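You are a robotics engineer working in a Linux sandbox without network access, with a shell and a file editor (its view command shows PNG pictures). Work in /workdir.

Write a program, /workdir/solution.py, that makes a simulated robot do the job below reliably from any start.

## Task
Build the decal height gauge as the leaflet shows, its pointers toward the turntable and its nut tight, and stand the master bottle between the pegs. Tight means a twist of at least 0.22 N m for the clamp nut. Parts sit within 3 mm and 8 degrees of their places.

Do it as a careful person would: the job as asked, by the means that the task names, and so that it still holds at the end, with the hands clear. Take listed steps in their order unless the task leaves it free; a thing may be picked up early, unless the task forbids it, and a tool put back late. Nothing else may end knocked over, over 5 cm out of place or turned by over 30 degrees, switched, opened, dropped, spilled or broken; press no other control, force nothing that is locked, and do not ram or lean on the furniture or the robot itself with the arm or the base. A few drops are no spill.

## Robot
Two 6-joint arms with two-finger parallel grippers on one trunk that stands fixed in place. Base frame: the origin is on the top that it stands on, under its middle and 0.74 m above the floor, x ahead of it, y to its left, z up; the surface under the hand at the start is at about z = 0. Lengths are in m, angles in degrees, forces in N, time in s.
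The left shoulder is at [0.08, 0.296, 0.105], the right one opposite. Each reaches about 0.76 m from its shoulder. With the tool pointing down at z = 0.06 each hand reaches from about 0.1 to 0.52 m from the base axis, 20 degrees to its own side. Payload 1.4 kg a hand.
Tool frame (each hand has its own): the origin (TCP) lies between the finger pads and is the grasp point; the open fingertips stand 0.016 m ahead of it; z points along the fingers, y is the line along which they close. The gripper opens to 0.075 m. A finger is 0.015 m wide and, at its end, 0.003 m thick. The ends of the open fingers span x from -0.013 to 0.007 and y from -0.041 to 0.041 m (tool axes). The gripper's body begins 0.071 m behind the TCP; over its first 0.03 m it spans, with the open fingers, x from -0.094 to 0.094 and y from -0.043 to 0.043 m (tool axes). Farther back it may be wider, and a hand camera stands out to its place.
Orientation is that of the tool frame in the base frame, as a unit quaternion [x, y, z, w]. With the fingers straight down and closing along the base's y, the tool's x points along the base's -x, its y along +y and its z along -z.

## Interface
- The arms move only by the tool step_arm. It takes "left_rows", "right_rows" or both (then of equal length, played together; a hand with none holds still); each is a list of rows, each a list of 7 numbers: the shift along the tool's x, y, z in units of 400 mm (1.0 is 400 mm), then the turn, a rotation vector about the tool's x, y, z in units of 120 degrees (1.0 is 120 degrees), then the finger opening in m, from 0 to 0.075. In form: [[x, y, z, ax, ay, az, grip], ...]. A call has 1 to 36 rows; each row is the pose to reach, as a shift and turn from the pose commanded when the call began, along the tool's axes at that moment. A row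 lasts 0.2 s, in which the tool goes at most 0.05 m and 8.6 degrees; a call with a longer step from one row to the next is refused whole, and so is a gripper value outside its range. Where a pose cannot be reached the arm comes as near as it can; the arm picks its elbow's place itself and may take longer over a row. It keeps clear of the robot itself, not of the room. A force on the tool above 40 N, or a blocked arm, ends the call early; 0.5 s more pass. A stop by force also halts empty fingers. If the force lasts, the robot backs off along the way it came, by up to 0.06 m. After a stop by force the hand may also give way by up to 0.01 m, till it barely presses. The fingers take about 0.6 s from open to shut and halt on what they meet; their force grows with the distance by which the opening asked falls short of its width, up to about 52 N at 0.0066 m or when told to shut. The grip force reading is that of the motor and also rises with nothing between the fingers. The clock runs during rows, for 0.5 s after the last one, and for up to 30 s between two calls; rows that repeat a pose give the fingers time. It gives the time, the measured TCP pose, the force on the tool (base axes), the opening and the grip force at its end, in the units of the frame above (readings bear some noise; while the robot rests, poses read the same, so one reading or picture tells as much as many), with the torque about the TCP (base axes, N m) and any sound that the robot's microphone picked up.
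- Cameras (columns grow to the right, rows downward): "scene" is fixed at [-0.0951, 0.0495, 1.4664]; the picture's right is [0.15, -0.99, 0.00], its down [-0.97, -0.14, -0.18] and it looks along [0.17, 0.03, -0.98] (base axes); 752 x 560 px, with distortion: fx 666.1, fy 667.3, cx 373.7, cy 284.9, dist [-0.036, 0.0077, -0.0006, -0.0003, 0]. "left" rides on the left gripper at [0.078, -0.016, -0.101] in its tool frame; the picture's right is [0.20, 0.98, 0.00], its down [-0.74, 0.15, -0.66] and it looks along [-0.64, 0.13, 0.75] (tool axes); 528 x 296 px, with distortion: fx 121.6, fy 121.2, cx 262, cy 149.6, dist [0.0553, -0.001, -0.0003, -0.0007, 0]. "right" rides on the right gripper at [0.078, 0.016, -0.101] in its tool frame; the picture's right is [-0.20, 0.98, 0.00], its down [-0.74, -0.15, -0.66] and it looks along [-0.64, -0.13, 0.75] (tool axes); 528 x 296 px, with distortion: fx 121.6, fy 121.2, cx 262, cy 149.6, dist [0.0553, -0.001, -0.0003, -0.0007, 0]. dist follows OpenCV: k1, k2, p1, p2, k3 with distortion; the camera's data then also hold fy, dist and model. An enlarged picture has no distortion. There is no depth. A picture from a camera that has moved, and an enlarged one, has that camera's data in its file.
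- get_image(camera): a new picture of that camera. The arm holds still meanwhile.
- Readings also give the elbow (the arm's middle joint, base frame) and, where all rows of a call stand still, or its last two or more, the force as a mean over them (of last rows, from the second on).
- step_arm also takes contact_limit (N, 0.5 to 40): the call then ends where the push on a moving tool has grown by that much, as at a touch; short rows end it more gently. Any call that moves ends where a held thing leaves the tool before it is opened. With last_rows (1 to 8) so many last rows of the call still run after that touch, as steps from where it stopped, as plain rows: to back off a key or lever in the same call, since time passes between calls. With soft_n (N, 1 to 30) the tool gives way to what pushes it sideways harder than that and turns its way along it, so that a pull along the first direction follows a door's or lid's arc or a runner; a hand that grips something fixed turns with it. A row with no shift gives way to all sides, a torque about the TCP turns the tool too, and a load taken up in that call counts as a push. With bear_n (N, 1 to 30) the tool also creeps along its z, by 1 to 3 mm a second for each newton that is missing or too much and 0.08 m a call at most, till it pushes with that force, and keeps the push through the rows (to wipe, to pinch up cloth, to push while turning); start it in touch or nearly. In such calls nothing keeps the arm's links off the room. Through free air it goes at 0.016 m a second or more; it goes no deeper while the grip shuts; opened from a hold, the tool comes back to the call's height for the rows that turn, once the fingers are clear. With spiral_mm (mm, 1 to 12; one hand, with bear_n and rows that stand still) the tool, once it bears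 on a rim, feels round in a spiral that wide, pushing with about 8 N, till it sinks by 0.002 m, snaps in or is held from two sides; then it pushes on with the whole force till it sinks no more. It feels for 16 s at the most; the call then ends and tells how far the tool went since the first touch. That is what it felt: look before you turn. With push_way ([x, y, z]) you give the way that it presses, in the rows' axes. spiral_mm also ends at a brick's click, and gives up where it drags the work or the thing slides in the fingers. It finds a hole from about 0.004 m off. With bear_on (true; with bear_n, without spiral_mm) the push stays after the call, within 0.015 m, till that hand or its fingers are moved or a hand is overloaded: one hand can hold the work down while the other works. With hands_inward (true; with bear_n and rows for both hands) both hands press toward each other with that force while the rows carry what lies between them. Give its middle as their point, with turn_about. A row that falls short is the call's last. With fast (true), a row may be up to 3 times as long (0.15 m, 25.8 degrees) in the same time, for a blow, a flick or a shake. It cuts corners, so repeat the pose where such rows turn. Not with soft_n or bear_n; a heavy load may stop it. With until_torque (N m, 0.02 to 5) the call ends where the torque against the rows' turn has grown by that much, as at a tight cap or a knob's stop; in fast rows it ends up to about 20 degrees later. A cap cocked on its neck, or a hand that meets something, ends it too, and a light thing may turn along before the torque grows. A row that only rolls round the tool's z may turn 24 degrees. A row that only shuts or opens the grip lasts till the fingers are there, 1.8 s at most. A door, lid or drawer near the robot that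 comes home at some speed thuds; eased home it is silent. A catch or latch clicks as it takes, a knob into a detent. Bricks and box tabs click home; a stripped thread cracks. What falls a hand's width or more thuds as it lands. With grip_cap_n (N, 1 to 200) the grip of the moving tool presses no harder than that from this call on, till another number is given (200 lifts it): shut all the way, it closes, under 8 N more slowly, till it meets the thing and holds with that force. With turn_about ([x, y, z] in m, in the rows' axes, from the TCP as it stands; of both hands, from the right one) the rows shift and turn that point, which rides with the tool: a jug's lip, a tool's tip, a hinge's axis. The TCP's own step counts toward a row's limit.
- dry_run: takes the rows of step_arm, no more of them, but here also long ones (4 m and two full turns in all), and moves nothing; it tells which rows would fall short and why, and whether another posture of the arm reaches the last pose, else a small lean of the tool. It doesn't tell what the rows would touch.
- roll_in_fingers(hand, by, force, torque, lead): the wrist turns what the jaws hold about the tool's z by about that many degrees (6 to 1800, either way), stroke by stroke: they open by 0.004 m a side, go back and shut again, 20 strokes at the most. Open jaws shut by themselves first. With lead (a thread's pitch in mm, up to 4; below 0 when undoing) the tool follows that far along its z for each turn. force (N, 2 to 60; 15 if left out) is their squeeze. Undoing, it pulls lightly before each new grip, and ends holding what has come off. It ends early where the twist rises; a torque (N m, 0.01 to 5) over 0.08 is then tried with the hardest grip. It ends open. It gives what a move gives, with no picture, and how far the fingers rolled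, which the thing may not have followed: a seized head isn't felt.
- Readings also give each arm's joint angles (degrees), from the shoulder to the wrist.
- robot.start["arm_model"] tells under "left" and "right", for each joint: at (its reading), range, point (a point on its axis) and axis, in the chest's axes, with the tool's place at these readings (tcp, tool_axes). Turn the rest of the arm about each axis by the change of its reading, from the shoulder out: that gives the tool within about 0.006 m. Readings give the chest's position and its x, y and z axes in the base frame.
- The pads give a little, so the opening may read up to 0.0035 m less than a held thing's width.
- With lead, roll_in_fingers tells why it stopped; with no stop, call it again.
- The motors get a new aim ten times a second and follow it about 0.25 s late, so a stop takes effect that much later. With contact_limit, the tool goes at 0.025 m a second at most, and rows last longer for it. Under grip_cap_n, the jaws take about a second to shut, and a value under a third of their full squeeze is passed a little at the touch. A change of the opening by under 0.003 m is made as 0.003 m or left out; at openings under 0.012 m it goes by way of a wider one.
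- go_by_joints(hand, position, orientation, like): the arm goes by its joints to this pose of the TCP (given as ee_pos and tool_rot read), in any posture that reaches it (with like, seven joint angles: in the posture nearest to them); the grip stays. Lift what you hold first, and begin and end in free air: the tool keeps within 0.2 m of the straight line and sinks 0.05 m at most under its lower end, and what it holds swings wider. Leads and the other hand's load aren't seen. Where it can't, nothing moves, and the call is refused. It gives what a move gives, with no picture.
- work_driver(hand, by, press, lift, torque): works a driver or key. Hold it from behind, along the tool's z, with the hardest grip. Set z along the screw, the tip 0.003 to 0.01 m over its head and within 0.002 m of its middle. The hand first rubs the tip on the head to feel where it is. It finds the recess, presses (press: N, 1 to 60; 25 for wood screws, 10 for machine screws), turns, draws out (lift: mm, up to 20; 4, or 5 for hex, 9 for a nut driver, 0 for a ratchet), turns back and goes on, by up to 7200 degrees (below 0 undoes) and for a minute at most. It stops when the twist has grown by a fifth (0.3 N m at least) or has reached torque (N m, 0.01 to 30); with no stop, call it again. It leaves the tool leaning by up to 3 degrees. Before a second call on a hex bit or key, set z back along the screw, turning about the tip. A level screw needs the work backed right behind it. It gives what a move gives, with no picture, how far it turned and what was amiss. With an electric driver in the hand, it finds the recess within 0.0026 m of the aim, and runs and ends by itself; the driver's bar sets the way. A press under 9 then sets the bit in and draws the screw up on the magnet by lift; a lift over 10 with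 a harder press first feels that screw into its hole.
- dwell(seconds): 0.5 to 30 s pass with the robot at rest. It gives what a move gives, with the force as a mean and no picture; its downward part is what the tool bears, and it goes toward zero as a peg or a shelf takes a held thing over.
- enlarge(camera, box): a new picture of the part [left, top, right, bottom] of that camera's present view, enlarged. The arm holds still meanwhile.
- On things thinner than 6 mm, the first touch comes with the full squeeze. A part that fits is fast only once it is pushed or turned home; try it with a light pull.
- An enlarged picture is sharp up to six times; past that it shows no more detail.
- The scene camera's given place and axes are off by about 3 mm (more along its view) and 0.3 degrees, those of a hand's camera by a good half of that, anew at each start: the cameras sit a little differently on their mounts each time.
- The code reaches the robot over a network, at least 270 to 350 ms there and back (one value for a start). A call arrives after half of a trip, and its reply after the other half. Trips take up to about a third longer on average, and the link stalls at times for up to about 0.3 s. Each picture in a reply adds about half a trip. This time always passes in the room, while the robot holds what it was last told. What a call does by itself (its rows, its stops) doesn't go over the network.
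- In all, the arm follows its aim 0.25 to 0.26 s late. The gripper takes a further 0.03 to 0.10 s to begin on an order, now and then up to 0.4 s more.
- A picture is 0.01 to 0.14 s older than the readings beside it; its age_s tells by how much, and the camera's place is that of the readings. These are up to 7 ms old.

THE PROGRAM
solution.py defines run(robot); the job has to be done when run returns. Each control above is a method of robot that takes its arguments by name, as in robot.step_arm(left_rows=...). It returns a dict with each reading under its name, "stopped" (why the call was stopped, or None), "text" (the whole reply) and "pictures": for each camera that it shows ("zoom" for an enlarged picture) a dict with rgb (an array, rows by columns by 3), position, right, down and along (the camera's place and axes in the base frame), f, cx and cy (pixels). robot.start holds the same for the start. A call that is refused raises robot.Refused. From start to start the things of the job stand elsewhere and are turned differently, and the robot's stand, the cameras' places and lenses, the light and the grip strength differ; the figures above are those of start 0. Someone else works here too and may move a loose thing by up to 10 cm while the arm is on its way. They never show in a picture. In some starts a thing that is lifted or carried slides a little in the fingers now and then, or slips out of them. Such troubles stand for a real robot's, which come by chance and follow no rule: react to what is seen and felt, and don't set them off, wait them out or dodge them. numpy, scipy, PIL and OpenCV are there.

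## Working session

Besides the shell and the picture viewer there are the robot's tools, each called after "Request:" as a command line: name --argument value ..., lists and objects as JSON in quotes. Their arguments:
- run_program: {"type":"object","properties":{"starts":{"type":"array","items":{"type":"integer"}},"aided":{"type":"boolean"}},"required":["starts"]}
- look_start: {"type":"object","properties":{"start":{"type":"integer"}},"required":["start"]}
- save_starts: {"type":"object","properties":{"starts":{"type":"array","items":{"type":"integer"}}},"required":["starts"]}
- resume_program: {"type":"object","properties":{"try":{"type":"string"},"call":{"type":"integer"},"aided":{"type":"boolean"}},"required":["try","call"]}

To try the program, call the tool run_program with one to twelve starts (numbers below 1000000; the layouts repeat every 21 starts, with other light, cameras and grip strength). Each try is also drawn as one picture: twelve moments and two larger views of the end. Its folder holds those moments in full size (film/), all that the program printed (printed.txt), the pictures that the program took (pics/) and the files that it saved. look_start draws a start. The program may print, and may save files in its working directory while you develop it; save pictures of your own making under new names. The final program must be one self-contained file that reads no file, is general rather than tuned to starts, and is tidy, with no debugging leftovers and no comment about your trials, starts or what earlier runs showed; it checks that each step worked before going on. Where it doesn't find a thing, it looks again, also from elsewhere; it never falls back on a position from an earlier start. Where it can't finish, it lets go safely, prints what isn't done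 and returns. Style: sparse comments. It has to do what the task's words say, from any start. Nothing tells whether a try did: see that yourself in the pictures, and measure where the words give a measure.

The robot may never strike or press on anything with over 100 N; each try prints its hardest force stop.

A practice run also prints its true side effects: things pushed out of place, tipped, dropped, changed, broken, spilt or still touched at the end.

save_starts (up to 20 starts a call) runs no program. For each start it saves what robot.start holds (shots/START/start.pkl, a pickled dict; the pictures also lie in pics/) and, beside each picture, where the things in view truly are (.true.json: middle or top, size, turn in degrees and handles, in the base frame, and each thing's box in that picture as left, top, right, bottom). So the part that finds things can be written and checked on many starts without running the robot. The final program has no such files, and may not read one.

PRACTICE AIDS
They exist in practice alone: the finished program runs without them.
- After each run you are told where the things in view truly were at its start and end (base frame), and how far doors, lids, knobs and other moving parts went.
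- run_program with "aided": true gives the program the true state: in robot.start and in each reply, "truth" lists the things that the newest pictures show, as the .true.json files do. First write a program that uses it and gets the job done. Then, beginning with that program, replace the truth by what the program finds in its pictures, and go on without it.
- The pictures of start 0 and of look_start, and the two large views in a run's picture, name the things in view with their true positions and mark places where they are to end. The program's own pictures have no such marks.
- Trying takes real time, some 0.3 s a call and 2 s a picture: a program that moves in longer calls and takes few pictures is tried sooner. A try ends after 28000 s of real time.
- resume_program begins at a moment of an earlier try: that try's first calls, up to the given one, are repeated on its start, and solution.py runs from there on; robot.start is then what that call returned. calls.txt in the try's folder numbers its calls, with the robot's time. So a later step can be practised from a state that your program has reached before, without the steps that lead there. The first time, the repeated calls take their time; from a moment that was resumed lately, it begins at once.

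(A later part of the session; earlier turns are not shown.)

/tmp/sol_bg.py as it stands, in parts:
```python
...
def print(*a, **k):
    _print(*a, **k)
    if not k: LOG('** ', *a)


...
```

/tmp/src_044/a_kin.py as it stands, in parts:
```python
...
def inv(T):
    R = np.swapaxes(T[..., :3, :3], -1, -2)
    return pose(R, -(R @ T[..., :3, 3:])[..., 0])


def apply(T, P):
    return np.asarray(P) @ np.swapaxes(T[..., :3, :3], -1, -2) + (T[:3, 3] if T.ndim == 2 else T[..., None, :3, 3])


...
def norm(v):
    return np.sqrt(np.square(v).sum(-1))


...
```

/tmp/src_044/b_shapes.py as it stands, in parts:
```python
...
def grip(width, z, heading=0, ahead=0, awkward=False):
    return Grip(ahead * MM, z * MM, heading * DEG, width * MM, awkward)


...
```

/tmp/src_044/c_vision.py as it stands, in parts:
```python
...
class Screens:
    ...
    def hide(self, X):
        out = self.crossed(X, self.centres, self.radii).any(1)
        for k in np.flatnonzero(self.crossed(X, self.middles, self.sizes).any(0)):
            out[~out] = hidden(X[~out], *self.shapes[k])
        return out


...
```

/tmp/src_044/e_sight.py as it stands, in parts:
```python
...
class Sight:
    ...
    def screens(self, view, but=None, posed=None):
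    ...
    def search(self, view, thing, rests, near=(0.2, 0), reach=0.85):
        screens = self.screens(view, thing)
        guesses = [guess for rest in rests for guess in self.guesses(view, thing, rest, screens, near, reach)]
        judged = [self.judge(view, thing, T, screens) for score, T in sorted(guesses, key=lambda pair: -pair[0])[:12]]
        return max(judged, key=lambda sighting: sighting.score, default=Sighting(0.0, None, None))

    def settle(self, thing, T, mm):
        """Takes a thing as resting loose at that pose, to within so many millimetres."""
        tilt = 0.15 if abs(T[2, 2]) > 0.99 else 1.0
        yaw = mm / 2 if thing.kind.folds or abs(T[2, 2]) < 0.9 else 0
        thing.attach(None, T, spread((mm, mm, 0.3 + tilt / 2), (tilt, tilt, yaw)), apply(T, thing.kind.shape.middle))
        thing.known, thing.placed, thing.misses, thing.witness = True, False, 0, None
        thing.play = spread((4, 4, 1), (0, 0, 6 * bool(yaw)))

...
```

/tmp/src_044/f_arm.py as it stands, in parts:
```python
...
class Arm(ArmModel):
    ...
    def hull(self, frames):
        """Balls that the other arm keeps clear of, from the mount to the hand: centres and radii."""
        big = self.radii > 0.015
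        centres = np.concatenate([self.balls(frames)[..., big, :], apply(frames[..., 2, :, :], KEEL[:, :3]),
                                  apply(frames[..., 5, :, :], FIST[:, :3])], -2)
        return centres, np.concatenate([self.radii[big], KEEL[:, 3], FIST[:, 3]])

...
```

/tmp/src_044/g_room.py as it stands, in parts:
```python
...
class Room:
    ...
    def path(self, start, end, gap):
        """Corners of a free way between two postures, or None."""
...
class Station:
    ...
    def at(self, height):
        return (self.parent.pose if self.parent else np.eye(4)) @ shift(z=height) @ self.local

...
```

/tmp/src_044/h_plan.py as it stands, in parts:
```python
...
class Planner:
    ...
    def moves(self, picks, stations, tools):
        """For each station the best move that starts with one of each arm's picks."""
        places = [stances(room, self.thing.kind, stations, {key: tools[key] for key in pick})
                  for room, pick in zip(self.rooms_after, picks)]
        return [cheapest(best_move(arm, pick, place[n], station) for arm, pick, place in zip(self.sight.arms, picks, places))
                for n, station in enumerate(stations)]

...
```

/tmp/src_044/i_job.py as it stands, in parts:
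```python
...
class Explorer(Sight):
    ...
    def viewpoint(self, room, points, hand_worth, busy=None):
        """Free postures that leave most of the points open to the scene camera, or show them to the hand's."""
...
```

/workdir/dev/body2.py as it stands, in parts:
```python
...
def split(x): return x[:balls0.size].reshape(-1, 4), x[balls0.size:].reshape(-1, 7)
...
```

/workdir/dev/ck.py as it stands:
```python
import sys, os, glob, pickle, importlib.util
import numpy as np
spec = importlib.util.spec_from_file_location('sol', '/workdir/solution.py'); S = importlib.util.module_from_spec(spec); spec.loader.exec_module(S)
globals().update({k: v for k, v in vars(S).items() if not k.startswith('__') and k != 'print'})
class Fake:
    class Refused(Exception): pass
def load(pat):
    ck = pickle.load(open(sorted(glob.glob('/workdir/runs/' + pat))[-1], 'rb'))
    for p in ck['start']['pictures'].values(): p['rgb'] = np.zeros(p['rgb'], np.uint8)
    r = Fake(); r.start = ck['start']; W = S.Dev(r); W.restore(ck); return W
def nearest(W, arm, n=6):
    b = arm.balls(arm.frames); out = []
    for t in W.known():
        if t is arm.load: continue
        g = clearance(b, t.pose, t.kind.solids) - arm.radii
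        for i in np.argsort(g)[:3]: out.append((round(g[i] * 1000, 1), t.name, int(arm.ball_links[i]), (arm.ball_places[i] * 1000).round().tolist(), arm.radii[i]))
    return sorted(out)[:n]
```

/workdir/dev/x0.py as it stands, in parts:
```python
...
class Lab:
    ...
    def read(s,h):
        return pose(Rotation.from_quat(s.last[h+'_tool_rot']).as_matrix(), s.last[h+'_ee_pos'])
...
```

```bash
cd /workdir; ls runs/045_start2039/ov | head -12; awk '$1<=105' runs/045_start2039/log.txt | grep "see" | cut -c1-160;  grep -v "glide err" runs/045_start2043/log.txt | awk '/== column/{p=1} p' | cut -c1-200 | head -90
```

```text
0009.jpg
0018.jpg
0029.jpg
0040.jpg
0050.jpg
0060.jpg
0071.jpg
0082.jpg
0093.jpg
0105.jpg
0106.jpg
0107.jpg
   9    0.0     see scene z2.6   0.0s
  18    0.0     see left z2.7   0.0s
  29   12.6     see right z2.7   0.0s
  40   21.0     see scene z2.6   0.0s
  50   31.6     see left z2.7   0.0s
  60   40.7     see left z2.7 purple spacer sure; plate 0.60/1.0  0.3s
  71   56.2     see right z2.7 cross sure; plate 0.63/1.0  0.5s
  82   72.7     see left z2.7 plate 0.62/1.0  0.7s
  93   88.2     see right z2.7 plate 0.54/0.9  0.5s
 105  108.1     see scene z2.6 bearing sure; plate 0.93/0.1  0.2s
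 355  743.6 == column
 356  743.6     see scene z2.8   0.1s
 357  743.6     see scene z2.7 plate 0.82/0.5  0.1s
 357  743.6   planned in 0.6s
 358  750.5   travel left [  8.7  26.2 -22.8  69.1  -2.2   0.9] 0.0s
 358  750.5  pick column right grip 0 tilt 47 slant 0 cost 1.8 short 0 
 360  755.9   travel right [ 20.5 -35.   21.9  57.3  22.4 -12.9] 0.0s
 361  755.9     see right z1.5 plate 0.81/0.9; column 0.74/0.4 e=[-6.  -4.2 -0.2]y-0.6t0 fing [0.72, 0.76] 0.4s
 362  755.9     see right z2.5 plate 0.84/0.9; column 0.69/0.4 e=[-5.8 -4.2 -0.2]y-0.5t0 fing [0.9, 0.92] 0.5s
 365  767.6     see right z3.2 plate 0.79/0.4 fing [0.78, 0.77] 0.1s
 367  773.4   held gap 11.8 off [-0.1  0.   0.7] [0.  0.1 0. ]
 369  782.6   travel right [ 59.7  16.8 -25.4  50.9  -7.8  18.1] 0.1s
 370  782.6     see right z1.3 plate 0.92/0.2; column 0.77/0.7 e=[-6.8 -5.4  4.4]y-0.8t0  0.4s
 371  782.6     see right z2.0 plate 0.92/0.2; column 0.79/0.7 e=[-7.  -5.7  4.2]y-0.9t0  0.4s
 373  789.6     see right z1.3 plate 0.90/0.3; column 0.77/0.8 e=[-7.  -5.   4.6]y-0.2t0  0.3s
 374  789.6     see right z2.1 plate 0.90/0.3; column 0.84/0.6 e=[-6.8 -5.1  4.3]y-0.3t0  0.5s
 376  795.5     see right z1.3 plate 0.93/0.3; column 0.78/0.7 e=[-6.  -5.1  4.8]y-1.3t0  0.3s
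 377  795.5     see right z2.1 plate 0.91/0.3; column 0.82/0.6 e=[-6.1 -5.3  4.7]y-1.3t0  0.3s
 379  801.3     see right z1.3 plate 0.93/0.3; column 0.80/0.7 e=[-7.9 -6.4  6.1]y-1.8t1  0.3s
 380  801.3     see right z2.0 plate 0.93/0.3; column 0.83/0.6 e=[-8.5 -6.7  6.4]y-2.2t1  0.5s
 382  807.2     see right z1.3 plate 0.93/0.2; column 0.80/0.7 e=[-6.1 -3.8  7.3]y-1.5t2  0.3s
 383  807.2     see right z1.9 plate 0.94/0.2; column 0.83/0.7 e=[-6.1 -4.9  7.3]y-1.6t2  0.4s
 385  813.1     see right z1.3 plate 0.93/0.2; column 0.82/0.7 e=[-6.  -4.1  7.3]y-2.1t2  0.3s
 386  813.1     see right z1.9 plate 0.94/0.2; column 0.83/0.6 e=[-6.1 -4.2  7.2]y-2.1t2  0.4s
 392  841.0   sink to 13.0: from [ 0.7  1.4 25. ] [ 0.1 -0.3  0.3] got [ 8.2  0.1 24.6] [ 0.3 -1.8 -0.1] False F [0.4, 0.5, 0.3]
 394  844.7     see right z1.3 plate 0.94/0.2; column 0.79/0.7 e=[-4.8 -3.3  7.5]y-2.3t3  0.3s
 395  844.7     see right z1.8 plate 0.94/0.2; column 0.79/0.7 e=[-4.7 -3.3  7.4]y-2.4t3  0.4s
 397  850.6     see right z1.3 plate 0.94/0.2; column 0.81/0.7 e=[-6.9 -5.7  7.6]y-2.2t2  0.4s
 398  850.6     see right z1.9 plate 0.94/0.2; column 0.85/0.6 e=[-6.8 -5.6  7.4]y-2.3t2  0.4s
 403  874.9   sink to 13.0: from [ 0.9 -0.4 25.5] [ 0.  -0.  -0.1] got [ 9.1  1.4 24.5] [ 0.4 -2.1  0.1] False F [-0.9, -1.8, -2.3]
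 405  878.8     see right z1.3 plate 0.95/0.2; column 0.79/0.7 e=[-5.3 -3.5  7.5]y-2.0t3  0.3s
 406  878.8     see right z1.8 plate 0.94/0.2; column 0.83/0.7 e=[-5.2 -3.5  6.5]y-2.0t3  0.3s
 408  884.5     see right z1.3 plate 0.93/0.3; column 0.80/0.7 e=[-8.1 -6.8  6.8]y-2.1t1  0.3s
 409  884.5     see right z2.1 plate 0.92/0.3; column 0.86/0.6 e=[-8.  -6.9  6.7]y-2.1t1  0.4s
 411  890.3     see right z1.3 plate 0.93/0.2; column 0.81/0.7 e=[-6.4 -4.8  7.1]y-2.1t1  0.3s
 412  890.3     see right z2.0 plate 0.93/0.2; column 0.83/0.6 e=[-6.4 -5.9  7.2]y-2.1t1  0.5s
 414  896.1     see right z1.3 plate 0.92/0.2; column 0.81/0.7 e=[-6.6 -5.3  7.5]y-2.2t2  0.4s
 415  896.1     see right z1.9 plate 0.93/0.2; column 0.83/0.6 e=[-6.5 -5.5  7.3]y-2.2t2  0.4s
 420  920.2   sink to 13.0: from [-1.   0.2 31.4] [-0.1  0.1 -0.1] got [ 7.7  1.5 24.8] [ 0.5 -1.9 -0.1] False F [-0.5, -3.8, -4.6]
 421  924.3 **  the column does not go home
 423  931.7   travel right [ 54.8 -30.4  22.   46.2   8.1   3.4] 0.0s
 424  931.7     see right z1.3 plate 0.83/0.7; column 0.76/0.7 e=[-6.4 -7.2  6.4]y-2.5t2  0.3s
 426  938.2     see right z1.3 plate 0.86/0.7; column 0.76/0.7 e=[-5.9 -5.3  5.8]y-3.3t2  0.4s
 427  942.3   sink to -1.0: from [-0.2 -0.3  5.8] [-0.  -0.5 -0.3] got [ 7.6 -0.9  5.7] [-0.1 -1.5 -0.2] True F [1.0, 0.9, -0.9]
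 429  943.8     see right z1.3 plate 0.84/0.7; column 0.86/0.6 e=[-7.4 -6.8  0.1]y-3.4t1 fing [0.84, 0.77] 0.4s
 431  947.4     see scene z2.7 plate 0.87/0.5  0.1s
 432  947.4     see scene z2.7 plate 0.81/0.8  0.1s
 432  947.4   planned in 0.4s
 433  953.2   travel right [ -3.4 -21.6 -17.3  44.9   1.7   7. ] 0.0s
 433  953.2  pick column left grip 1 tilt 35 slant 0 cost 1.2 short 0 
 434  958.1   travel left [-68.3   8.8 -17.3  73.6  18.3 -33.3] 0.1s
 435  958.1     see left z1.8 plate 0.77/0.6; column 0.69/0.9 e=[-6.4 -6.8  0.3]y-2.4t0 fing [0.86, 0.97] 0.5s
 436  958.1     see left z2.9 plate 0.84/0.2; column 0.65/0.6 e=[-6.4 -6.7  0.3]y-2.0t0  0.1s
 439  970.3     see left z3.2 plate 0.82/0.1 fing [0.87, 0.75] 0.1s
 442  980.1   held gap 11.8 off [-0.9 -0.   0.3] [ 0. -0.  0.]
 444  989.2   travel left [-30.2  -4.8  -5.   69.4  -9.7  12.1] 0.0s
 445  989.2     see left z1.5 plate 0.81/0.4; column 0.53/0.8 e=[-15.2   3.   48. ]y-2.3t2  0.5s
 446  989.2     see left z2.9 plate 0.80/0.3; column 0.42/0.6 e=[-16.5   4.2  38.1]y-2.3t2  1.1s
 448  997.6     see left z1.3 plate 0.87/0.1; column 0.49/0.9 e=[  8.7 -15.3  37.4]y-0.7t7  0.4s
 449  997.6     see left z1.4 plate 0.88/0.1; column 0.48/0.8 e=[  7.7 -14.3  37.7]y-0.7t7  0.4s
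 451 1003.6     see left z1.3 plate 0.74/0.0; column 0.44/0.8 e=[ 17.9 -24.6  39.1]y-0.7t7  0.4s
 452 1003.6     see left z1.3 plate 0.78/0.0; column 0.45/0.8 e=[ 17.6 -24.2  39.4]y-0.8t7  0.3s
 454 1009.4     see left z1.3 column 0.46/0.8 e=[ 19.  -24.5  39.7]y0.2t8  0.3s
 455 1009.4     see left z1.3 column 0.45/0.8 e=[ 18.7 -24.2  39.8]y0.1t8  0.3s
 457 1015.0     see left z1.3 column 0.46/0.8 e=[ 19.2 -25.3  40.2]y0.1t8  0.3s
 458 1015.0     see left z1.3 column 0.44/0.8 e=[ 19.  -25.1  40.3]y0.0t8  0.3s
 460 1020.8     see left z1.3 column 0.44/0.8 e=[ 20.2 -25.9  40.3]y-0.7t8  0.4s
 461 1020.8     see left z1.3 column 0.42/0.8 e=[ 20.  -25.7  40.4]y-0.7t8  0.3s
 467 1049.8   sink to 13.0: from [  7.6 -37.1  57.6] [-7.6 -1.8 -0.6] got [-2.7 10.6  9. ] [1.7 0.6 0.3] True F [0.3, 0.2, -1.1]
 470 1062.7   sink to -1.0: from [-2.7 10.6  9. ] [1.7 0.6 0.3] got [ 3.6 -1.2  2.5] [-0.4 -0.4  0.3] True F [0.5, -1.2, -0.8]
 472 1064.1     see left z1.6 plate 0.85/0.2; column 0.24/0.9 e=[  5.8 -18.9  18.9]y-0.2t73 fing [0.92, 0.81] 0.6s
 474 1068.4     see left z1.3 plate 0.92/0.1; column 0.17/0.4 e=[  5.8 -18.9  18.9]y-0.2t73 fing [0.9, 0.78] 0.4s
 475 1068.4     see left z1.3 plate 0.89/0.1  0.3s
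 475 1068.4 **  the column is not on its seat
 476 1068.4     see scene z2.5 plate 0.75/0.7  0.1s
 477 1068.4     see scene z2.7 plate 0.74/0.6  0.1s
 478 1078.9   travel left [ 66.9  15.9 -37.   39.5  32.5  79.7] 0.0s
 479 1083.0   travel right [-15.5 -22.5   0.7  76.4  -5.5 -44.1] 0.0s
 488 1083.0     see scene z2.6 plate 0.69/1.0  0.2s
 497 1083.0     see left z2.7   0.0s
 506 1083.0     see right z2.7 plate 0.76/0.7  0.6s
 507 1109.5   travel left [-21.4  24.1 -37.9  40.9  20.4  88.6] 0.0s
 508 1115.0   travel right [ 11.1   7.8 -16.9  74.6  32.2  91.6] 0.0s
 517 1115.0     see scene z2.6 plate 0.73/0.5  0.2s
 526 1115.0     see left z2.7   0.4s
 535 1115.0     see right z2.7 plate 0.66/0.8  0.8s
 536 1142.9   travel left [  4.7 -25.3   5.   84.5 -30.3 -21.8] 0.0s
 537 1146.6   travel right [57.1 -2.2 -3.2 34.5 19.9 81. ] 0.0s
 546 1146.6     see scene z2.6 plate 0.70/0.9  0.2s
 555 1146.6     see left z2.7 plate 0.63/1.0  0.5s
```

```bash
cd /workdir; python - <<'E'
import cv2, numpy as np
d='runs/045_start2043/ov/'
ims=[cv2.resize(cv2.imread(d+n+'.jpg'),(660,370)) for n in ('0371','0386','0436','0445','0446','0461')]
cv2.imwrite('/tmp/a.jpg', np.vstack([np.hstack(ims[i:i+2]) for i in (0,2,4)]))
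im=cv2.imread('runs/045_start2039/ov/0060.jpg'); print(im.shape)
E
awk '$1>=436 && $1<=447' runs/045_start2043/log.txt | cut -c1-200; grep "\*\*\|!!" runs/045_start2043/log.txt | cut -c1-200; grep "held gap" runs/045_start2043/log.txt | head -12
```

```text
(762, 1318, 3)
 436  958.1     see left z2.9 plate 0.84/0.2; column 0.65/0.6 e=[-6.4 -6.7  0.3]y-2.0t0  0.1s
 437  963.9    glide err [-2.1  0.3 -0.9] 0.3 pay 0.0 droop [ 0.   0.1  0.3 -0.1 -0.   0. ] F [0.1, 1.1, -1.3]
 438  970.3    glide err [-0.4 -0.6  0.1] 0.3 pay 0.0 droop [ 0.   0.2  0.2 -0.  -0.1  0. ] F [0.6, -2.1, 0.9]
 439  970.3     see left z3.2 plate 0.82/0.1 fing [0.87, 0.75] 0.1s
 440  974.4    glide err [-0.9  1.5 -0.7] 0.1 pay 0.0 droop [ 0.   0.2  0.2 -0.  -0.1  0. ] F [-0.5, 1.2, -0.7]
 441  978.5    glide err [-0.9  0.6 -0.3] 0.2 pay 0.0 droop [-0.   0.1  0.3 -0.  -0.1  0.1] F [0.0, -0.7, -0.1]
 442  980.1   held gap 11.8 off [-0.9 -0.   0.3] [ 0. -0.  0.]
 443  986.3    glide err [-1.3  1.3 -4.1] 1.0 pay 1.7 droop [-0.   0.2  0.3  0.  -0.2  0. ] F [-0.5, 2.3, -4.6]
 444  989.2   travel left [-30.2  -4.8  -5.   69.4  -9.7  12.1] 0.0s
 445  989.2     see left z1.5 plate 0.81/0.4; column 0.53/0.8 e=[-15.2   3.   48. ]y-2.3t2  0.5s
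 446  989.2     see left z2.9 plate 0.80/0.3; column 0.42/0.6 e=[-16.5   4.2  38.1]y-2.3t2  1.1s
 447  997.6    glide err [ 13.  -10.3  28.9] 7.1 pay 0.4 droop [-0.   0.2  0.3  0.  -0.2  0. ] F [1.0, -0.7, 4.4]
 161  316.3   !! step_arm stopped in row 6 (left hand): the held thing left the tool; the commanded pose is now the measured one []
 161  316.3 **  the left arm was stopped on its way
 217  443.9   !! step_arm stopped in row 9 (left hand): the held thing left the tool; the commanded pose is now the measured one []
 217  443.9 **  the cross did not come up
 421  924.3 **  the column does not go home
 475 1068.4 **  the column is not on its seat
 943 1562.6 **  Defeat('the column is nowhere to be seen')
  89  133.3   held gap 18.6 off [ 0.4 -0.   1. ] [-0.   0.1  0. ]
 159  309.3   held gap 42.6 off [-1.  -0.  -1.5] [-0.  0.  0.]
 176  340.1   held gap 42.9 off [-0.3  0.   0.3] [0. 0. 0.]
 216  441.4   held gap 49.4 off [1.2 0.  1.3] [-0.   0.3 -0. ]
 231  464.8   held gap 49.8 off [ 1.7 -0.   0.9] [-0.   0.3  0. ]
 257  528.1   held gap 12.2 off [-0.   0.  -0.3] [ 0. -0.  0.]
 282  581.2   held gap 12.5 off [ 1.1  0.  -0.3] [0.  0.2 0. ]
 310  642.8   held gap 12.5 off [0.4 0.  1. ] [0. 0. 0.]
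 334  696.8   held gap 12.5 off [-0.3  0.  -0.6] [0.  0.1 0. ]
 367  773.4   held gap 11.8 off [-0.1  0.   0.7] [0.  0.1 0. ]
 442  980.1   held gap 11.8 off [-0.9 -0.   0.3] [ 0. -0.  0.]
```

View /tmp/a.jpg

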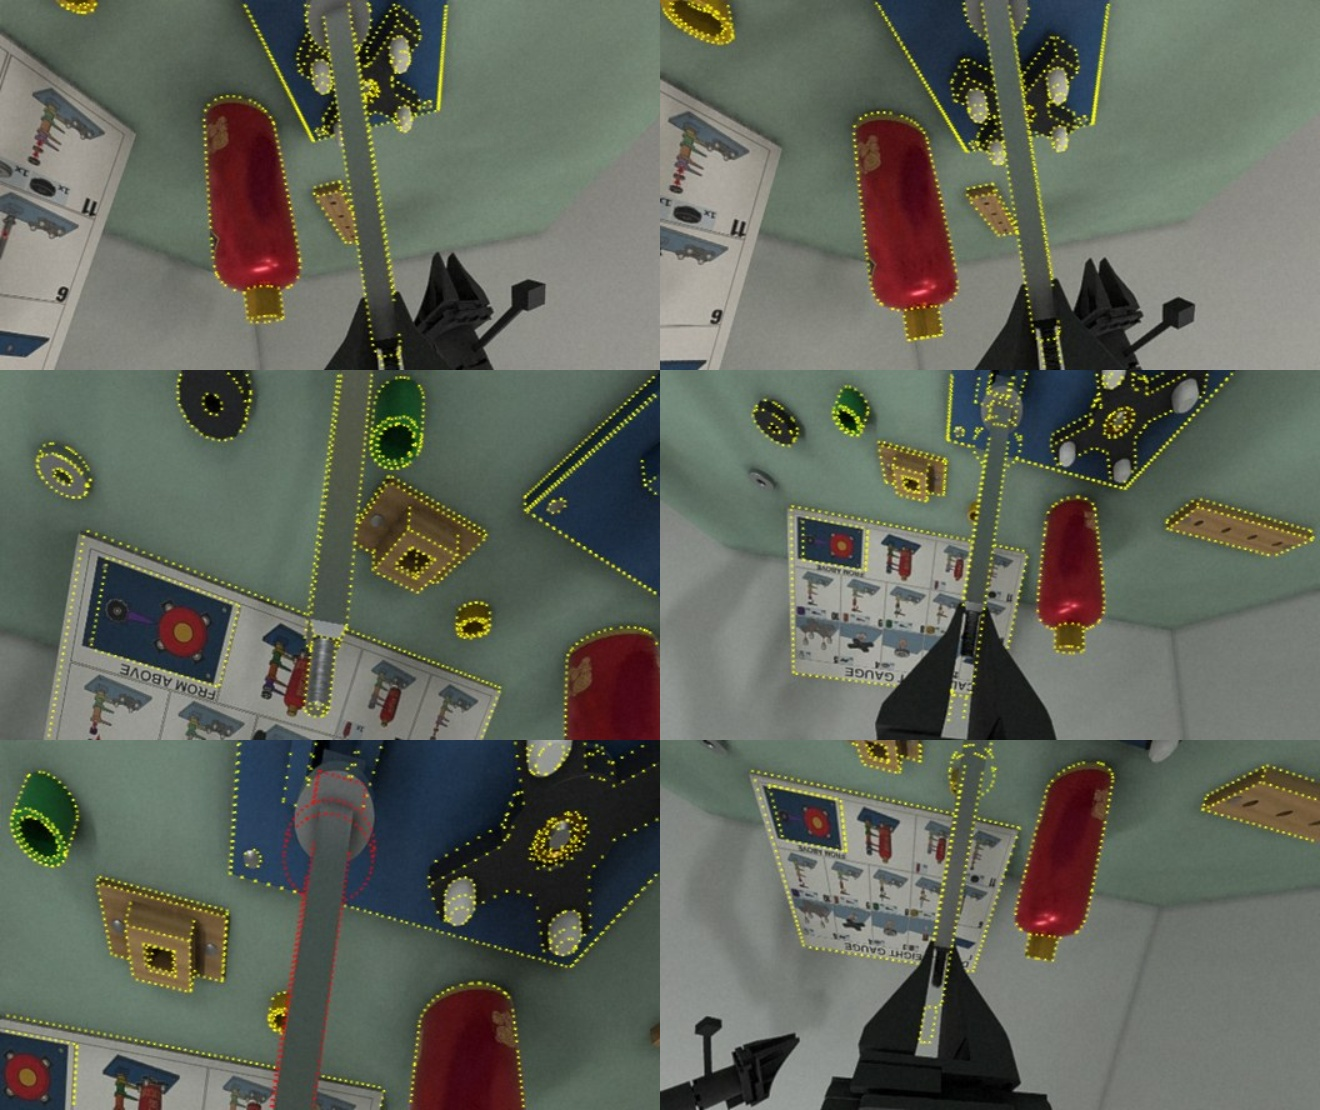

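```bash
cd /workdir; cat > /tmp/colstat.py <<'E'
import glob,re,sys,collections
import numpy as np
for f in sorted(glob.glob('runs/0[34][0-9]_start*/log.txt')):
    if int(f[5:8])<38 or int(f[5:8]) in (39,43,44): continue
    L=open(f).read().split('\n'); cur=None
    def flush():
        if cur and cur['e']: print(f[5:18], cur['p'], 'z', cur['e'][0][2], cur['e'][-1][2], 'n', len(cur['e'])//2, 'sc', cur['s'][:2], cur['k'], cur['out'])
    for l in L:
        m=re.search(r' pick (.+?) (left|right) (grip.*?) slant.*?(relay)?$',l)
        if m:
            flush(); cur=dict(p=m.group(3)+(' R' if m.group(4) else ''),e=[],s=[],k='',out='',held=False) if m.group(1)=='column' else None
        if not cur: continue
        if 'held gap' in l: cur['held']=True
        s=re.search(r'column ([0-9.]+)/([0-9.]+) e=\[(.*?)\]',l)
        if s and cur['held'] and not cur['k']: cur['e'].append([float(x) for x in s.group(3).split()]); cur['s'].append(s.group(1)+'/'+s.group(2))
        if 'sink to' in l: cur['k']+= 'T' if 'True' in l else 'F'
        if '**' in l: cur['out']+=l.split('**')[1][:30]
    flush()
E
python /tmp/colstat.py | cut -c1-150
```

```text
038_start1013 grip 2 tilt 54 z 0.7 1.2 n 4 sc ['0.66/0.7', '0.78/0.7'] TT 
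038_start1028 grip 0 tilt 42 R z 0.2 0.6 n 1 sc ['0.77/0.9', '0.64/0.9'] T 
038_start1028 grip 0 tilt 35 z 0.2 0.1 n 3 sc ['0.73/0.9', '0.65/0.6'] TT 
038_start1049 grip 1 tilt 42 R z 0.8 0.5 n 1 sc ['0.71/0.8', '0.58/0.8'] T 
038_start1049 grip 0 tilt 28 z 1.4 1.1 n 3 sc ['0.72/0.9', '0.73/0.5'] TT 
038_start123/ grip 1 tilt 28 z 2.4 1.9 n 2 sc ['0.59/0.7', '0.70/0.4'] TT 
038_start2000 grip 0 tilt 54 z 0.5 -2.4 n 4 sc ['0.88/0.6', '0.89/0.6'] TT 
038_start2001 grip 1 tilt 47 z 1.1 0.5 n 2 sc ['0.80/0.9', '0.74/0.7'] TT 
038_start2002 grip 0 tilt 35 z 0.7 0.3 n 2 sc ['0.71/0.9', '0.69/0.7'] TT 
038_start2004 grip 0 tilt 35 z 0.8 0.4 n 3 sc ['0.79/0.9', '0.77/0.7'] TT 
038_start2005 grip 2 tilt 16 z 2.6 -0.1 n 4 sc ['0.84/0.6', '0.82/0.6'] TT 
038_start2006 grip 3 tilt 78 z -0.4 -1.6 n 3 sc ['0.69/0.3', '0.70/0.3'] TT 
040_start1058 grip 2 tilt 14 R z 0.2 0.3 n 1 sc ['0.84/0.7', '0.81/0.6'] T 
040_start1058 grip 1 tilt 47 z 2.6 2.1 n 4 sc ['0.73/0.9', '0.68/0.8'] TT 
041_start2007 grip 2 tilt 66 z 0.8 0.3 n 3 sc ['0.74/0.7', '0.73/0.7'] TT 
041_start2008 grip 0 tilt 35 z 0.8 0.9 n 5 sc ['0.73/0.9', '0.64/0.7'] TT 
041_start2009 grip 0 tilt 35 z 1.1 0.1 n 3 sc ['0.79/0.9', '0.67/0.6'] TT 
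041_start2010 grip 0 tilt 35 z 1.1 0.3 n 4 sc ['0.68/1.0', '0.65/0.6'] TT 
041_start2011 grip 1 tilt 28 z 0.7 1.6 n 4 sc ['0.68/0.7', '0.65/0.4'] TT 
041_start2013 grip 1 tilt 28 z 1.0 0.7 n 2 sc ['0.67/0.8', '0.65/0.4'] TT 
041_start2014 grip 1 tilt 51 z 0.5 0.4 n 4 sc ['0.70/0.8', '0.72/0.8'] TT 
041_start2015 grip 0 tilt 45 R z 0.9 0.2 n 1 sc ['0.76/0.8', '0.63/0.8'] T 
041_start2015 grip 1 tilt 42 z 0.7 0.5 n 3 sc ['0.76/0.8', '0.70/0.7'] TT 
041_start2016 grip 0 tilt 42 z 0.6 -0.2 n 3 sc ['0.73/0.9', '0.77/0.7'] TT 
041_start2017 grip 2 tilt 57 z 2.9 -0.1 n 3 sc ['0.70/0.7', '0.71/0.7'] TT 
041_start2018 grip 0 tilt 47 z 0.7 0.5 n 5 sc ['0.87/0.7', '0.77/0.7'] TT 
042_start2020 grip 1 tilt 47 z 1.0 0.4 n 3 sc ['0.73/0.9', '0.72/0.8'] TT 
042_start2021 grip 0 tilt 54 z 1.5 -2.4 n 4 sc ['0.81/0.6', '0.82/0.6'] TT 
042_start2022 grip 1 tilt 47 z 12.9 6.6 n 6 sc ['0.67/0.8', '0.81/0.7'] FFFT   the column does not go home
042_start2022 grip 1 tilt 35 z 0.4 0.3 n 3 sc ['0.71/0.8', '0.65/0.5'] TT 
042_start2023 grip 0 tilt 28 z 0.1 0.6 n 4 sc ['0.75/0.9', '0.70/0.5'] TT 
042_start2025 grip 0 tilt 35 z 0.9 0.1 n 4 sc ['0.71/0.9', '0.67/0.7'] TT 
042_start2027 grip 5 tilt 90 z 3.5 3.0 n 3 sc ['0.71/0.1', '0.69/0.1'] FFFT   the column does not go home
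042_start2027 grip 0 tilt 35 z 1.9 1.2 n 4 sc ['0.65/0.9', '0.63/0.7'] TT 
042_start2028 grip 2 tilt 66 z 2.0 -0.3 n 3 sc ['0.80/0.7', '0.79/0.7'] TT 
042_start2029 grip 0 tilt 35 z 0.8 1.0 n 3 sc ['0.66/0.9', '0.61/0.6'] TT 
042_start2030 grip 0 tilt 35 z 0.6 0.4 n 3 sc ['0.73/0.9', '0.64/0.6'] TT 
045_start2032 grip 0 tilt 28 z 1.2 2.3 n 4 sc ['0.66/0.9', '0.54/0.5'] TT 
045_start2033 grip 2 tilt 61 z 1.2 1.0 n 4 sc ['0.80/0.7', '0.78/0.7'] TT 
045_start2034 grip 1 tilt 28 z 1.6 1.3 n 3 sc ['0.67/0.8', '0.65/0.5'] TT 
045_start2035 grip 0 tilt 47 z 1.1 0.9 n 3 sc ['0.71/0.8', '0.66/0.7'] TT 
045_start2036 grip 0 tilt 42 R z 0.8 -0.1 n 1 sc ['0.73/0.9', '0.67/0.9'] T 
045_start2036 grip 0 tilt 35 z 0.5 0.4 n 3 sc ['0.78/0.9', '0.70/0.7'] TT 
045_start2037 grip 0 tilt 42 z 0.1 -0.1 n 3 sc ['0.78/0.9', '0.75/0.8'] TT 
045_start2038 grip 2 tilt 54 z 1.5 0.7 n 5 sc ['0.78/0.7', '0.77/0.7'] TT 
045_start2041 grip 0 tilt 47 z 0.3 -0.1 n 5 sc ['0.71/0.8', '0.73/0.7'] TT 
045_start2042 grip 2 tilt 54 z 0.8 -0.5 n 5 sc ['0.85/0.8', '0.83/0.8'] TT 
045_start2043 grip 0 tilt 47 z 4.4 7.2 n 6 sc ['0.77/0.7', '0.79/0.7'] FFFT   the column does not go home
045_start2043 grip 1 tilt 35 z 48.0 40.4 n 6 sc ['0.53/0.8', '0.42/0.6'] TT   the column is not on its sea  Defeat('the column is nowher
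```

```bash
cd /workdir/dev; cat > colvis.py <<'E'
from ck import *
import types
def one(d):
    W=load(d+'/ck_*column*'); col=W.things['column']; seat=W.seats['column']
    mv=[]
    with open('/workdir/runs/'+d+'/moves.pkl','rb') as f:
        while True:
            try: mv.append(pickle.load(f))
            except Exception: break
    L=open('/workdir/runs/'+d+'/log.txt').read().split('== column')[1].split('\n')
    n=[int(l.split()[0]) for l in L if 'sink to 13' in l][0]
    n=max(int(l.split()[0]) for l in L if 'see' in l and int(l.split()[0])<n and ' column 0' in l)
    for a in W.arms:
        m=[m for m in mv if m['hand']==a.hand and m['n']<=n][-1]; a.q=m['q']
        if m['held']: arm=a
    W.settle(col, seat.at(0.025), 1); out=[]
    pts=apply(col.pose, [(15e-3*np.cos(a),15e-3*np.sin(a),0.024) for a in np.arange(24)*np.pi/12])
    for cam in (W.scene, arm.other.camera):
        v=types.SimpleNamespace(camera=cam); X=apply(inv(cam.pose),pts); s=W.screens(v,col)
        x=X.mean(0); out.append(f'{(~s.hide(X)).mean():.1f} ang {np.degrees(np.arctan2(x[:2],x[2])).round()} d {norm(x):.2f}')
    # watcher
    room=W.room(arm.other); busy=np.column_stack(arm.hull(arm.frames))
    P=apply(col.pose,[(0,0,z) for z in (0,0.02,0.04)])
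    q=W.viewpoint(room,P,10.0,busy)
    for k in q[:1]:
        arm.other.q=k-arm.other.belief.x[arm.other.zeros]; cam=arm.other.camera
        v=types.SimpleNamespace(camera=cam); X=apply(inv(cam.pose),pts); s=W.screens(v,col)
        x=X.mean(0); out.append(f'{(~s.hide(X)).mean():.1f} ang {np.degrees(np.arctan2(x[:2],x[2])).round()} d {norm(x):.2f}')
    return d[4:], out
for d in sorted(glob.glob('/workdir/runs/04[125]_*')):
    if glob.glob(d+'/ck_*column*'): print(*one(os.path.basename(d)), flush=True)
E
OMP_NUM_THREADS=1 PYTHONPATH=.:$PYTHONPATH python colvis.py
```

```text
start2007 ['0.4 ang [-5.  1.] d 1.53', '1.0 ang [ 150. -139.] d 0.24', '1.0 ang [52. 25.] d 0.34']
start2008 ['0.0 ang [ 1. -2.] d 1.10', '1.0 ang [  98. -109.] d 0.47', '1.0 ang [50. 27.] d 0.40']
start2009 ['0.0 ang [-1. -3.] d 1.20', '1.0 ang [  98. -109.] d 0.47', '1.0 ang [51. 26.] d 0.40']
start2010 ['0.0 ang [ 1. -0.] d 1.44', '1.0 ang [ 146. -155.] d 0.67', '1.0 ang [50. 24.] d 0.39']
start2011 ['0.0 ang [ 3. -3.] d 1.45', '1.0 ang [-81. -72.] d 0.57', '1.0 ang [-45. -26.] d 0.43']
start2013 ['0.0 ang [ 3. -3.] d 1.43', '1.0 ang [-40. -31.] d 0.43', '1.0 ang [-23. -21.] d 0.47']
start2014 ['0.5 ang [6. 2.] d 1.44', '1.0 ang [-86. -71.] d 0.53', '1.0 ang [-51. -22.] d 0.41']
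start2015 ['0.0 ang [ 3. -2.] d 1.10', '1.0 ang [ 96. -95.] d 0.53', '1.0 ang [ 54. -18.] d 0.37']
start2016 ['0.0 ang [ 1. -3.] d 1.11', '1.0 ang [ 99. -97.] d 0.53', '1.0 ang [51. 22.] d 0.36']
start2017 ['1.0 ang [0. 3.] d 1.75', '1.0 ang [-173. -153.] d 0.44', '1.0 ang [-38.  12.] d 0.36']
start2018 ['0.9 ang [ 2. -2.] d 1.47', '1.0 ang [-91. -91.] d 0.27', '1.0 ang [-37.  15.] d 0.40']
start2020 ['0.0 ang [ 3. -1.] d 0.98', '1.0 ang [ 81. -79.] d 0.50', '1.0 ang [ 11. -39.] d 0.38']
start2021 ['1.0 ang [ 3. -1.] d 1.05', '1.0 ang [-126. -116.] d 0.44', '1.0 ang [ -2. -32.] d 0.46']
start2022 ['0.8 ang [ 0. -1.] d 1.15', '1.0 ang [-149. -132.] d 0.39', '1.0 ang [-52. -19.] d 0.41']
start2023 ['0.0 ang [ 3. -0.] d 1.43', '1.0 ang [-116. -135.] d 0.57', '1.0 ang [-42. -19.] d 0.49']
start2025 ['0.1 ang [ 3. -2.] d 1.12', '1.0 ang [ 118. -115.] d 0.59', '1.0 ang [51. 27.] d 0.40']
start2027 ['1.0 ang [5. 0.] d 1.10', '1.0 ang [ 169. -139.] d 0.39', '1.0 ang [51. 24.] d 0.34']
start2028 ['0.5 ang [1. 1.] d 1.51', '1.0 ang [ 150. -131.] d 0.31', '1.0 ang [52. 25.] d 0.34']
start2029 ['1.0 ang [1. 3.] d 1.06', '1.0 ang [ 109. -124.] d 0.49', '1.0 ang [51. 27.] d 0.40']
start2030 ['0.1 ang [-0. -3.] d 1.20', '1.0 ang [ 144. -155.] d 0.67', '1.0 ang [50. 26.] d 0.40']
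start2032 ['0.0 ang [-0. -5.] d 1.09', '1.0 ang [-119. -134.] d 0.59', '1.0 ang [-44. -24.] d 0.43']
start2033 ['0.0 ang [2. 2.] d 1.15', '1.0 ang [-43. -64.] d 0.33', '1.0 ang [ 50. -21.] d 0.42']
start2034 ['1.0 ang [  5. -13.] d 0.68', '1.0 ang [-66. -30.] d 0.50', '1.0 ang [-22. -21.] d 0.47']
start2035 ['1.0 ang [0. 2.] d 0.89', '1.0 ang [-77. -59.] d 0.57', '1.0 ang [-51. -21.] d 0.41']
start2036 ['0.0 ang [ 3. -3.] d 1.10', '1.0 ang [ 112. -107.] d 0.57', '1.0 ang [-10. -22.] d 0.43']
start2037 ['0.4 ang [ 0. -5.] d 1.48', '1.0 ang [ 89. -89.] d 0.44', '1.0 ang [ 51. -38.] d 0.33']
start2038 ['1.0 ang [-1.  5.] d 1.07', '1.0 ang [-171. -138.] d 0.37', '1.0 ang [-37.  12.] d 0.36']
start2041 ['0.0 ang [ 6. -2.] d 1.47', '1.0 ang [ 129. -130.] d 0.53', '1.0 ang [ 10. -39.] d 0.38']
start2042 ['0.7 ang [ 3. -2.] d 1.05', '1.0 ang [-127. -125.] d 0.39', '1.0 ang [ -3. -31.] d 0.46']Traceback (most recent call last):
  File "/workdir/dev/colvis.py", line 31, in <module>
    if glob.glob(d+'/ck_*column*'): print(*one(os.path.basename(d)), flush=True)
                                           ~~~^^^^^^^^^^^^^^^^^^^^^
  File "/workdir/dev/colvis.py", line 12, in one
    n=max(int(l.split()[0]) for l in L if 'see' in l and int(l.split()[0])<n and ' column 0' in l)
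  File "/workdir/dev/colvis.py", line 12, in <genexpr>
    n=max(int(l.split()[0]) for l in L if 'see' in l and int(l.split()[0])<n and ' column 0' in l)
                                                         ~~~^^^^^^^^^^^^^^
ValueError: invalid literal for int() with base 10: 'raise'
```

```bash
cd /workdir; sed -n '/^class Outline/,$p' src/c_vision.py | sed -n '1,150p'
```

```text
class Outline:
    """Points along those edges of a shape that a view should show."""

    def __init__(self, view, shape, T, screens=None):
        self.view = view
        eye = inv(T)[:3, 3]
        f0, f1 = ((eye - shape.a) * shape.n0).sum(1) > 0, ((eye - shape.a) * shape.n1).sum(1) > 0
        A, B = apply(T, shape.a), apply(T, shape.b)
        rim = f0 != f1
        keep = np.flatnonzero((rim | (f0 & (shape.bend > 0.5))) & (np.maximum(A[:, 2], B[:, 2]) > 0.01))
        ends = np.cumsum(np.minimum(norm(view.pixels(A[keep]) - view.pixels(B[keep])), 1500))
        s = np.arange(1.25, ends[-1] if len(keep) else 0, 2.5)
        i = np.searchsorted(ends, s)
        e = keep[i]
        way = shape.b[e] - shape.a[e]
        P = shape.b[e] - way * ((ends[i] - s) / np.diff(ends, prepend=0)[i])[:, None]
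        X = apply(T, P)
        ok = np.flatnonzero(view.shows(X))
        framed = len(ok) / max(len(X), 1)
        ok = ok[::len(ok) // 500 + 1]
        ok = ok[~hidden(X[ok], shape, T)]
        count = len(ok)
        if screens:
            ok = ok[~screens.hide(X[ok])]
        self.share = framed * len(ok) / max(count, 1)
        self.P, self.way = P[ok], way[ok] / norm(way[ok])[:, None]
        self.weight = np.where(rim[e], 1.0, np.where(shape.bend[e] > 1.2, 0.6, 0.3))[ok]

    def project(self, T):
        """The points' pixels, their normals, and how the pixels move with a small motion of the shape."""
        X = apply(T, self.P)
        uv = self.view.pixels(X)
        G = (T[:2, :3] - (X[:, :2] / X[:, 2:])[..., None] * T[2, :3]) * (self.view.f / X[:, 2, None, None])
        t = (G @ self.way[..., None])[..., 0]
        normal = np.stack([t[:, 1], -t[:, 0]], 1) / (norm(t)[:, None] + 1e-12)
        return uv, normal, np.concatenate([G, np.cross(self.P[:, None], G)], 2)


Fit = namedtuple('Fit', 'motion information pull score share count')
FEW = 16


def rough_fit(outline, T, C):
    """The small motion that lays the outline best on the picture's edges, by trying shifts of it."""
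    view = outline.view
    uv, normal, F = outline.project(T)
    mean = F.mean(0)
    warp = (normal[:, None] @ (F - mean))[:, 0]
    values, vectors = np.linalg.eig(C @ warp.T @ warp / len(warp))
    size, way = math.sqrt(max(values.real.max(), 0)), vectors[:, values.real.argmax()].real
    way = way * size / (math.sqrt(np.square(warp @ way).mean()) + 1e-12)
    rest = C - np.outer(way, way)
    shifts = mean @ rest @ mean.T + np.eye(2)
    reach = int(min(3 * math.sqrt(shifts.diagonal().max()) + 1, 90))
    grid = np.stack(np.meshgrid(*[np.arange(-reach, reach + 1)] * 2), -1)
    unlikely = (grid @ np.linalg.inv(shifts) * grid).sum(-1)
    tries, few = [], slice(None, None, len(uv) // 150 + 1)
    count = min(int(size / 1.2), 6)
    for amount in np.arange(-count, count + 1) * 2.5 / (count + 0.5):
        uv, normal, F = outline.project(T @ twist(way * amount))
        scores = view.shift_scores(uv[few], normal[few], outline.weight[few], reach) - 0.008 * (unlikely + amount ** 2)
        tries.append((scores.max(), amount, tuple(grid.reshape(-1, 2)[scores.argmax()])))
    score, amount, best = max(tries)
    return way * amount + rest @ mean.T @ np.linalg.solve(shifts - 0.9 * np.eye(2), best)


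def fit(view, shape, T, C, screens):
    """Fits a shape whose pose is known up to a small motion of covariance C; None where too little of it shows."""
    outline = Outline(view, shape, T, screens)
    if len(outline.P) < FEW:
        return None
    uv, normal, F = outline.project(T)
    doubt = math.sqrt((F @ C * F).sum(2).mean())
    motion = rough_fit(outline, T, C) if doubt > 1.5 else np.zeros(6)
    slack = max(1.2, 0.35 * MM * view.f / norm(apply(T, shape.middle)))
    for k, reach in enumerate((7, 5, 3.4, 2.6, 2.2, 2.2) if doubt > 1.5 else (3.4, 2.6, 2.2)):
        if doubt > 1.5 and k in (0, 3):
            outline = Outline(view, shape, T @ twist(motion), screens)
            if len(outline.P) < FEW:
                return None
        uv, normal, F = outline.project(T @ twist(motion))
        J = (normal[:, None] @ F)[:, 0]
        offset, clear = view.edge_offsets(uv, normal, max(reach, 1.3 * slack))
        weight = clear * outline.weight * min(1.0, 80 / len(J)) / (0.35 * reach) ** 2
        start = motion
        for scale in (0.5, 0.35, 0.25):
            miss = offset - J @ (motion - start)
            w = weight / (1 + (miss / (scale * reach)) ** 2) ** 2
            H, pull = J.T @ (J * w[:, None]), J.T @ (w * (offset + J @ start))
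            motion = C @ np.linalg.solve(np.eye(6) + H @ C, pull)
    score = np.average(clear * (np.abs(miss) < slack), weights=outline.weight)
    return Fit(motion, H, pull, float(score), outline.share, len(J))


def evidence(found, C):
    """The logarithm of how likely a fit is where the motion has covariance C."""
    M = np.eye(6) + found.information @ C
    return (found.pull @ C @ np.linalg.solve(M, found.pull) - np.linalg.slogdet(M)[1]) / 2


class Patches:
    """Bits of several outlines, to find the one motion in the camera's frame that lays them all on the picture's edges."""
    REACH, CELL = 70, 60

    def __init__(self, view, outlines):
        self.view, self.information = view, np.zeros((6, 6))
        points, maps, owners = [], [], []
        for owner, (outline, T) in enumerate(outlines):
            uv, normal, F = outline.project(T)
            J, cells = (normal[:, None] @ F)[:, 0] @ screw(inv(T)), uv // self.CELL @ [1, 1000]
            for k in (cells == cell for cell in np.unique(cells)):
                worth = min(outline.weight[k].sum() / 5, 6)
                if worth > 1:
                    scores = view.shift_scores(uv[k], normal[k], outline.weight[k], self.REACH)
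                    maps.append(worth * np.mean([cv2.dilate(scores, np.ones((n, n))) for n in (3, 5, 11)], 0))
                    points.append(apply(T, outline.P[k]).mean(0))
                    owners.append(owner)
                    self.information += J[k].T @ J[k] * worth / k.sum() / 6 ** 2
        self.X, self.maps, self.owners = np.array(points, np.float32), np.array(maps), np.array(owners)

    def scores(self, motions):
        """For each motion, the score of each patch."""
        X, motions = self.X, motions.astype(np.float32)[..., None, :]
        shifts = self.view.pixels(X + motions[..., :3] + np.cross(motions[..., 3:], X)) - self.view.pixels(X)
        u, v = np.moveaxis(np.clip(shifts + self.REACH + 0.5, 0, 2 * self.REACH).astype(int), -1, 0)
        return self.maps[np.arange(len(X)), v, u]

    def best(self, C, dice):
        """The best of the motions of covariance C, and its score less its unlikeliness."""
        L, tries = np.linalg.cholesky(C + 1e-10 * np.eye(6)), dice.normal(0, 1.3, (30000, 6))
        for step in (0.5, 0.35, 0.25, 0.18, 0.12, 0.08, 0.05, 0.03, 0):
            totals = self.scores(tries @ L.T).sum(1) - np.square(tries).sum(1) / 2
            kept = tries[np.argsort(-totals)[:150]]
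            tries = np.vstack([kept, np.repeat(kept, 25, 0) + dice.normal(0, step, (25 * len(kept), 6))])
        return L @ kept[0], totals.max()


def around(view, shape, T, uv, normal):
    """Pixels just outside a shape's outline."""
    uv = np.concatenate([uv + 3.5 * normal, uv - 3.5 * normal])
    return uv[~hidden(view.rays(uv) * 5, shape, T)]


def slide_fit(view, kind, T, reach):
    """The score of edges and colour together for the best shift of a kind of thing, and that shift in pixels."""
    outline, skin = Outline(view, kind.shape, T), facing(kind.shape, T)
    if len(outline.P) < FEW or not len(skin):
        return 0.0, np.zeros(2)
    uv, normal, weight = (a[::len(outline.P) // 70 + 1] for a in (*outline.project(T)[:2], outline.weight))
    scores = view.shift_scores(uv, normal, weight, reach)
```

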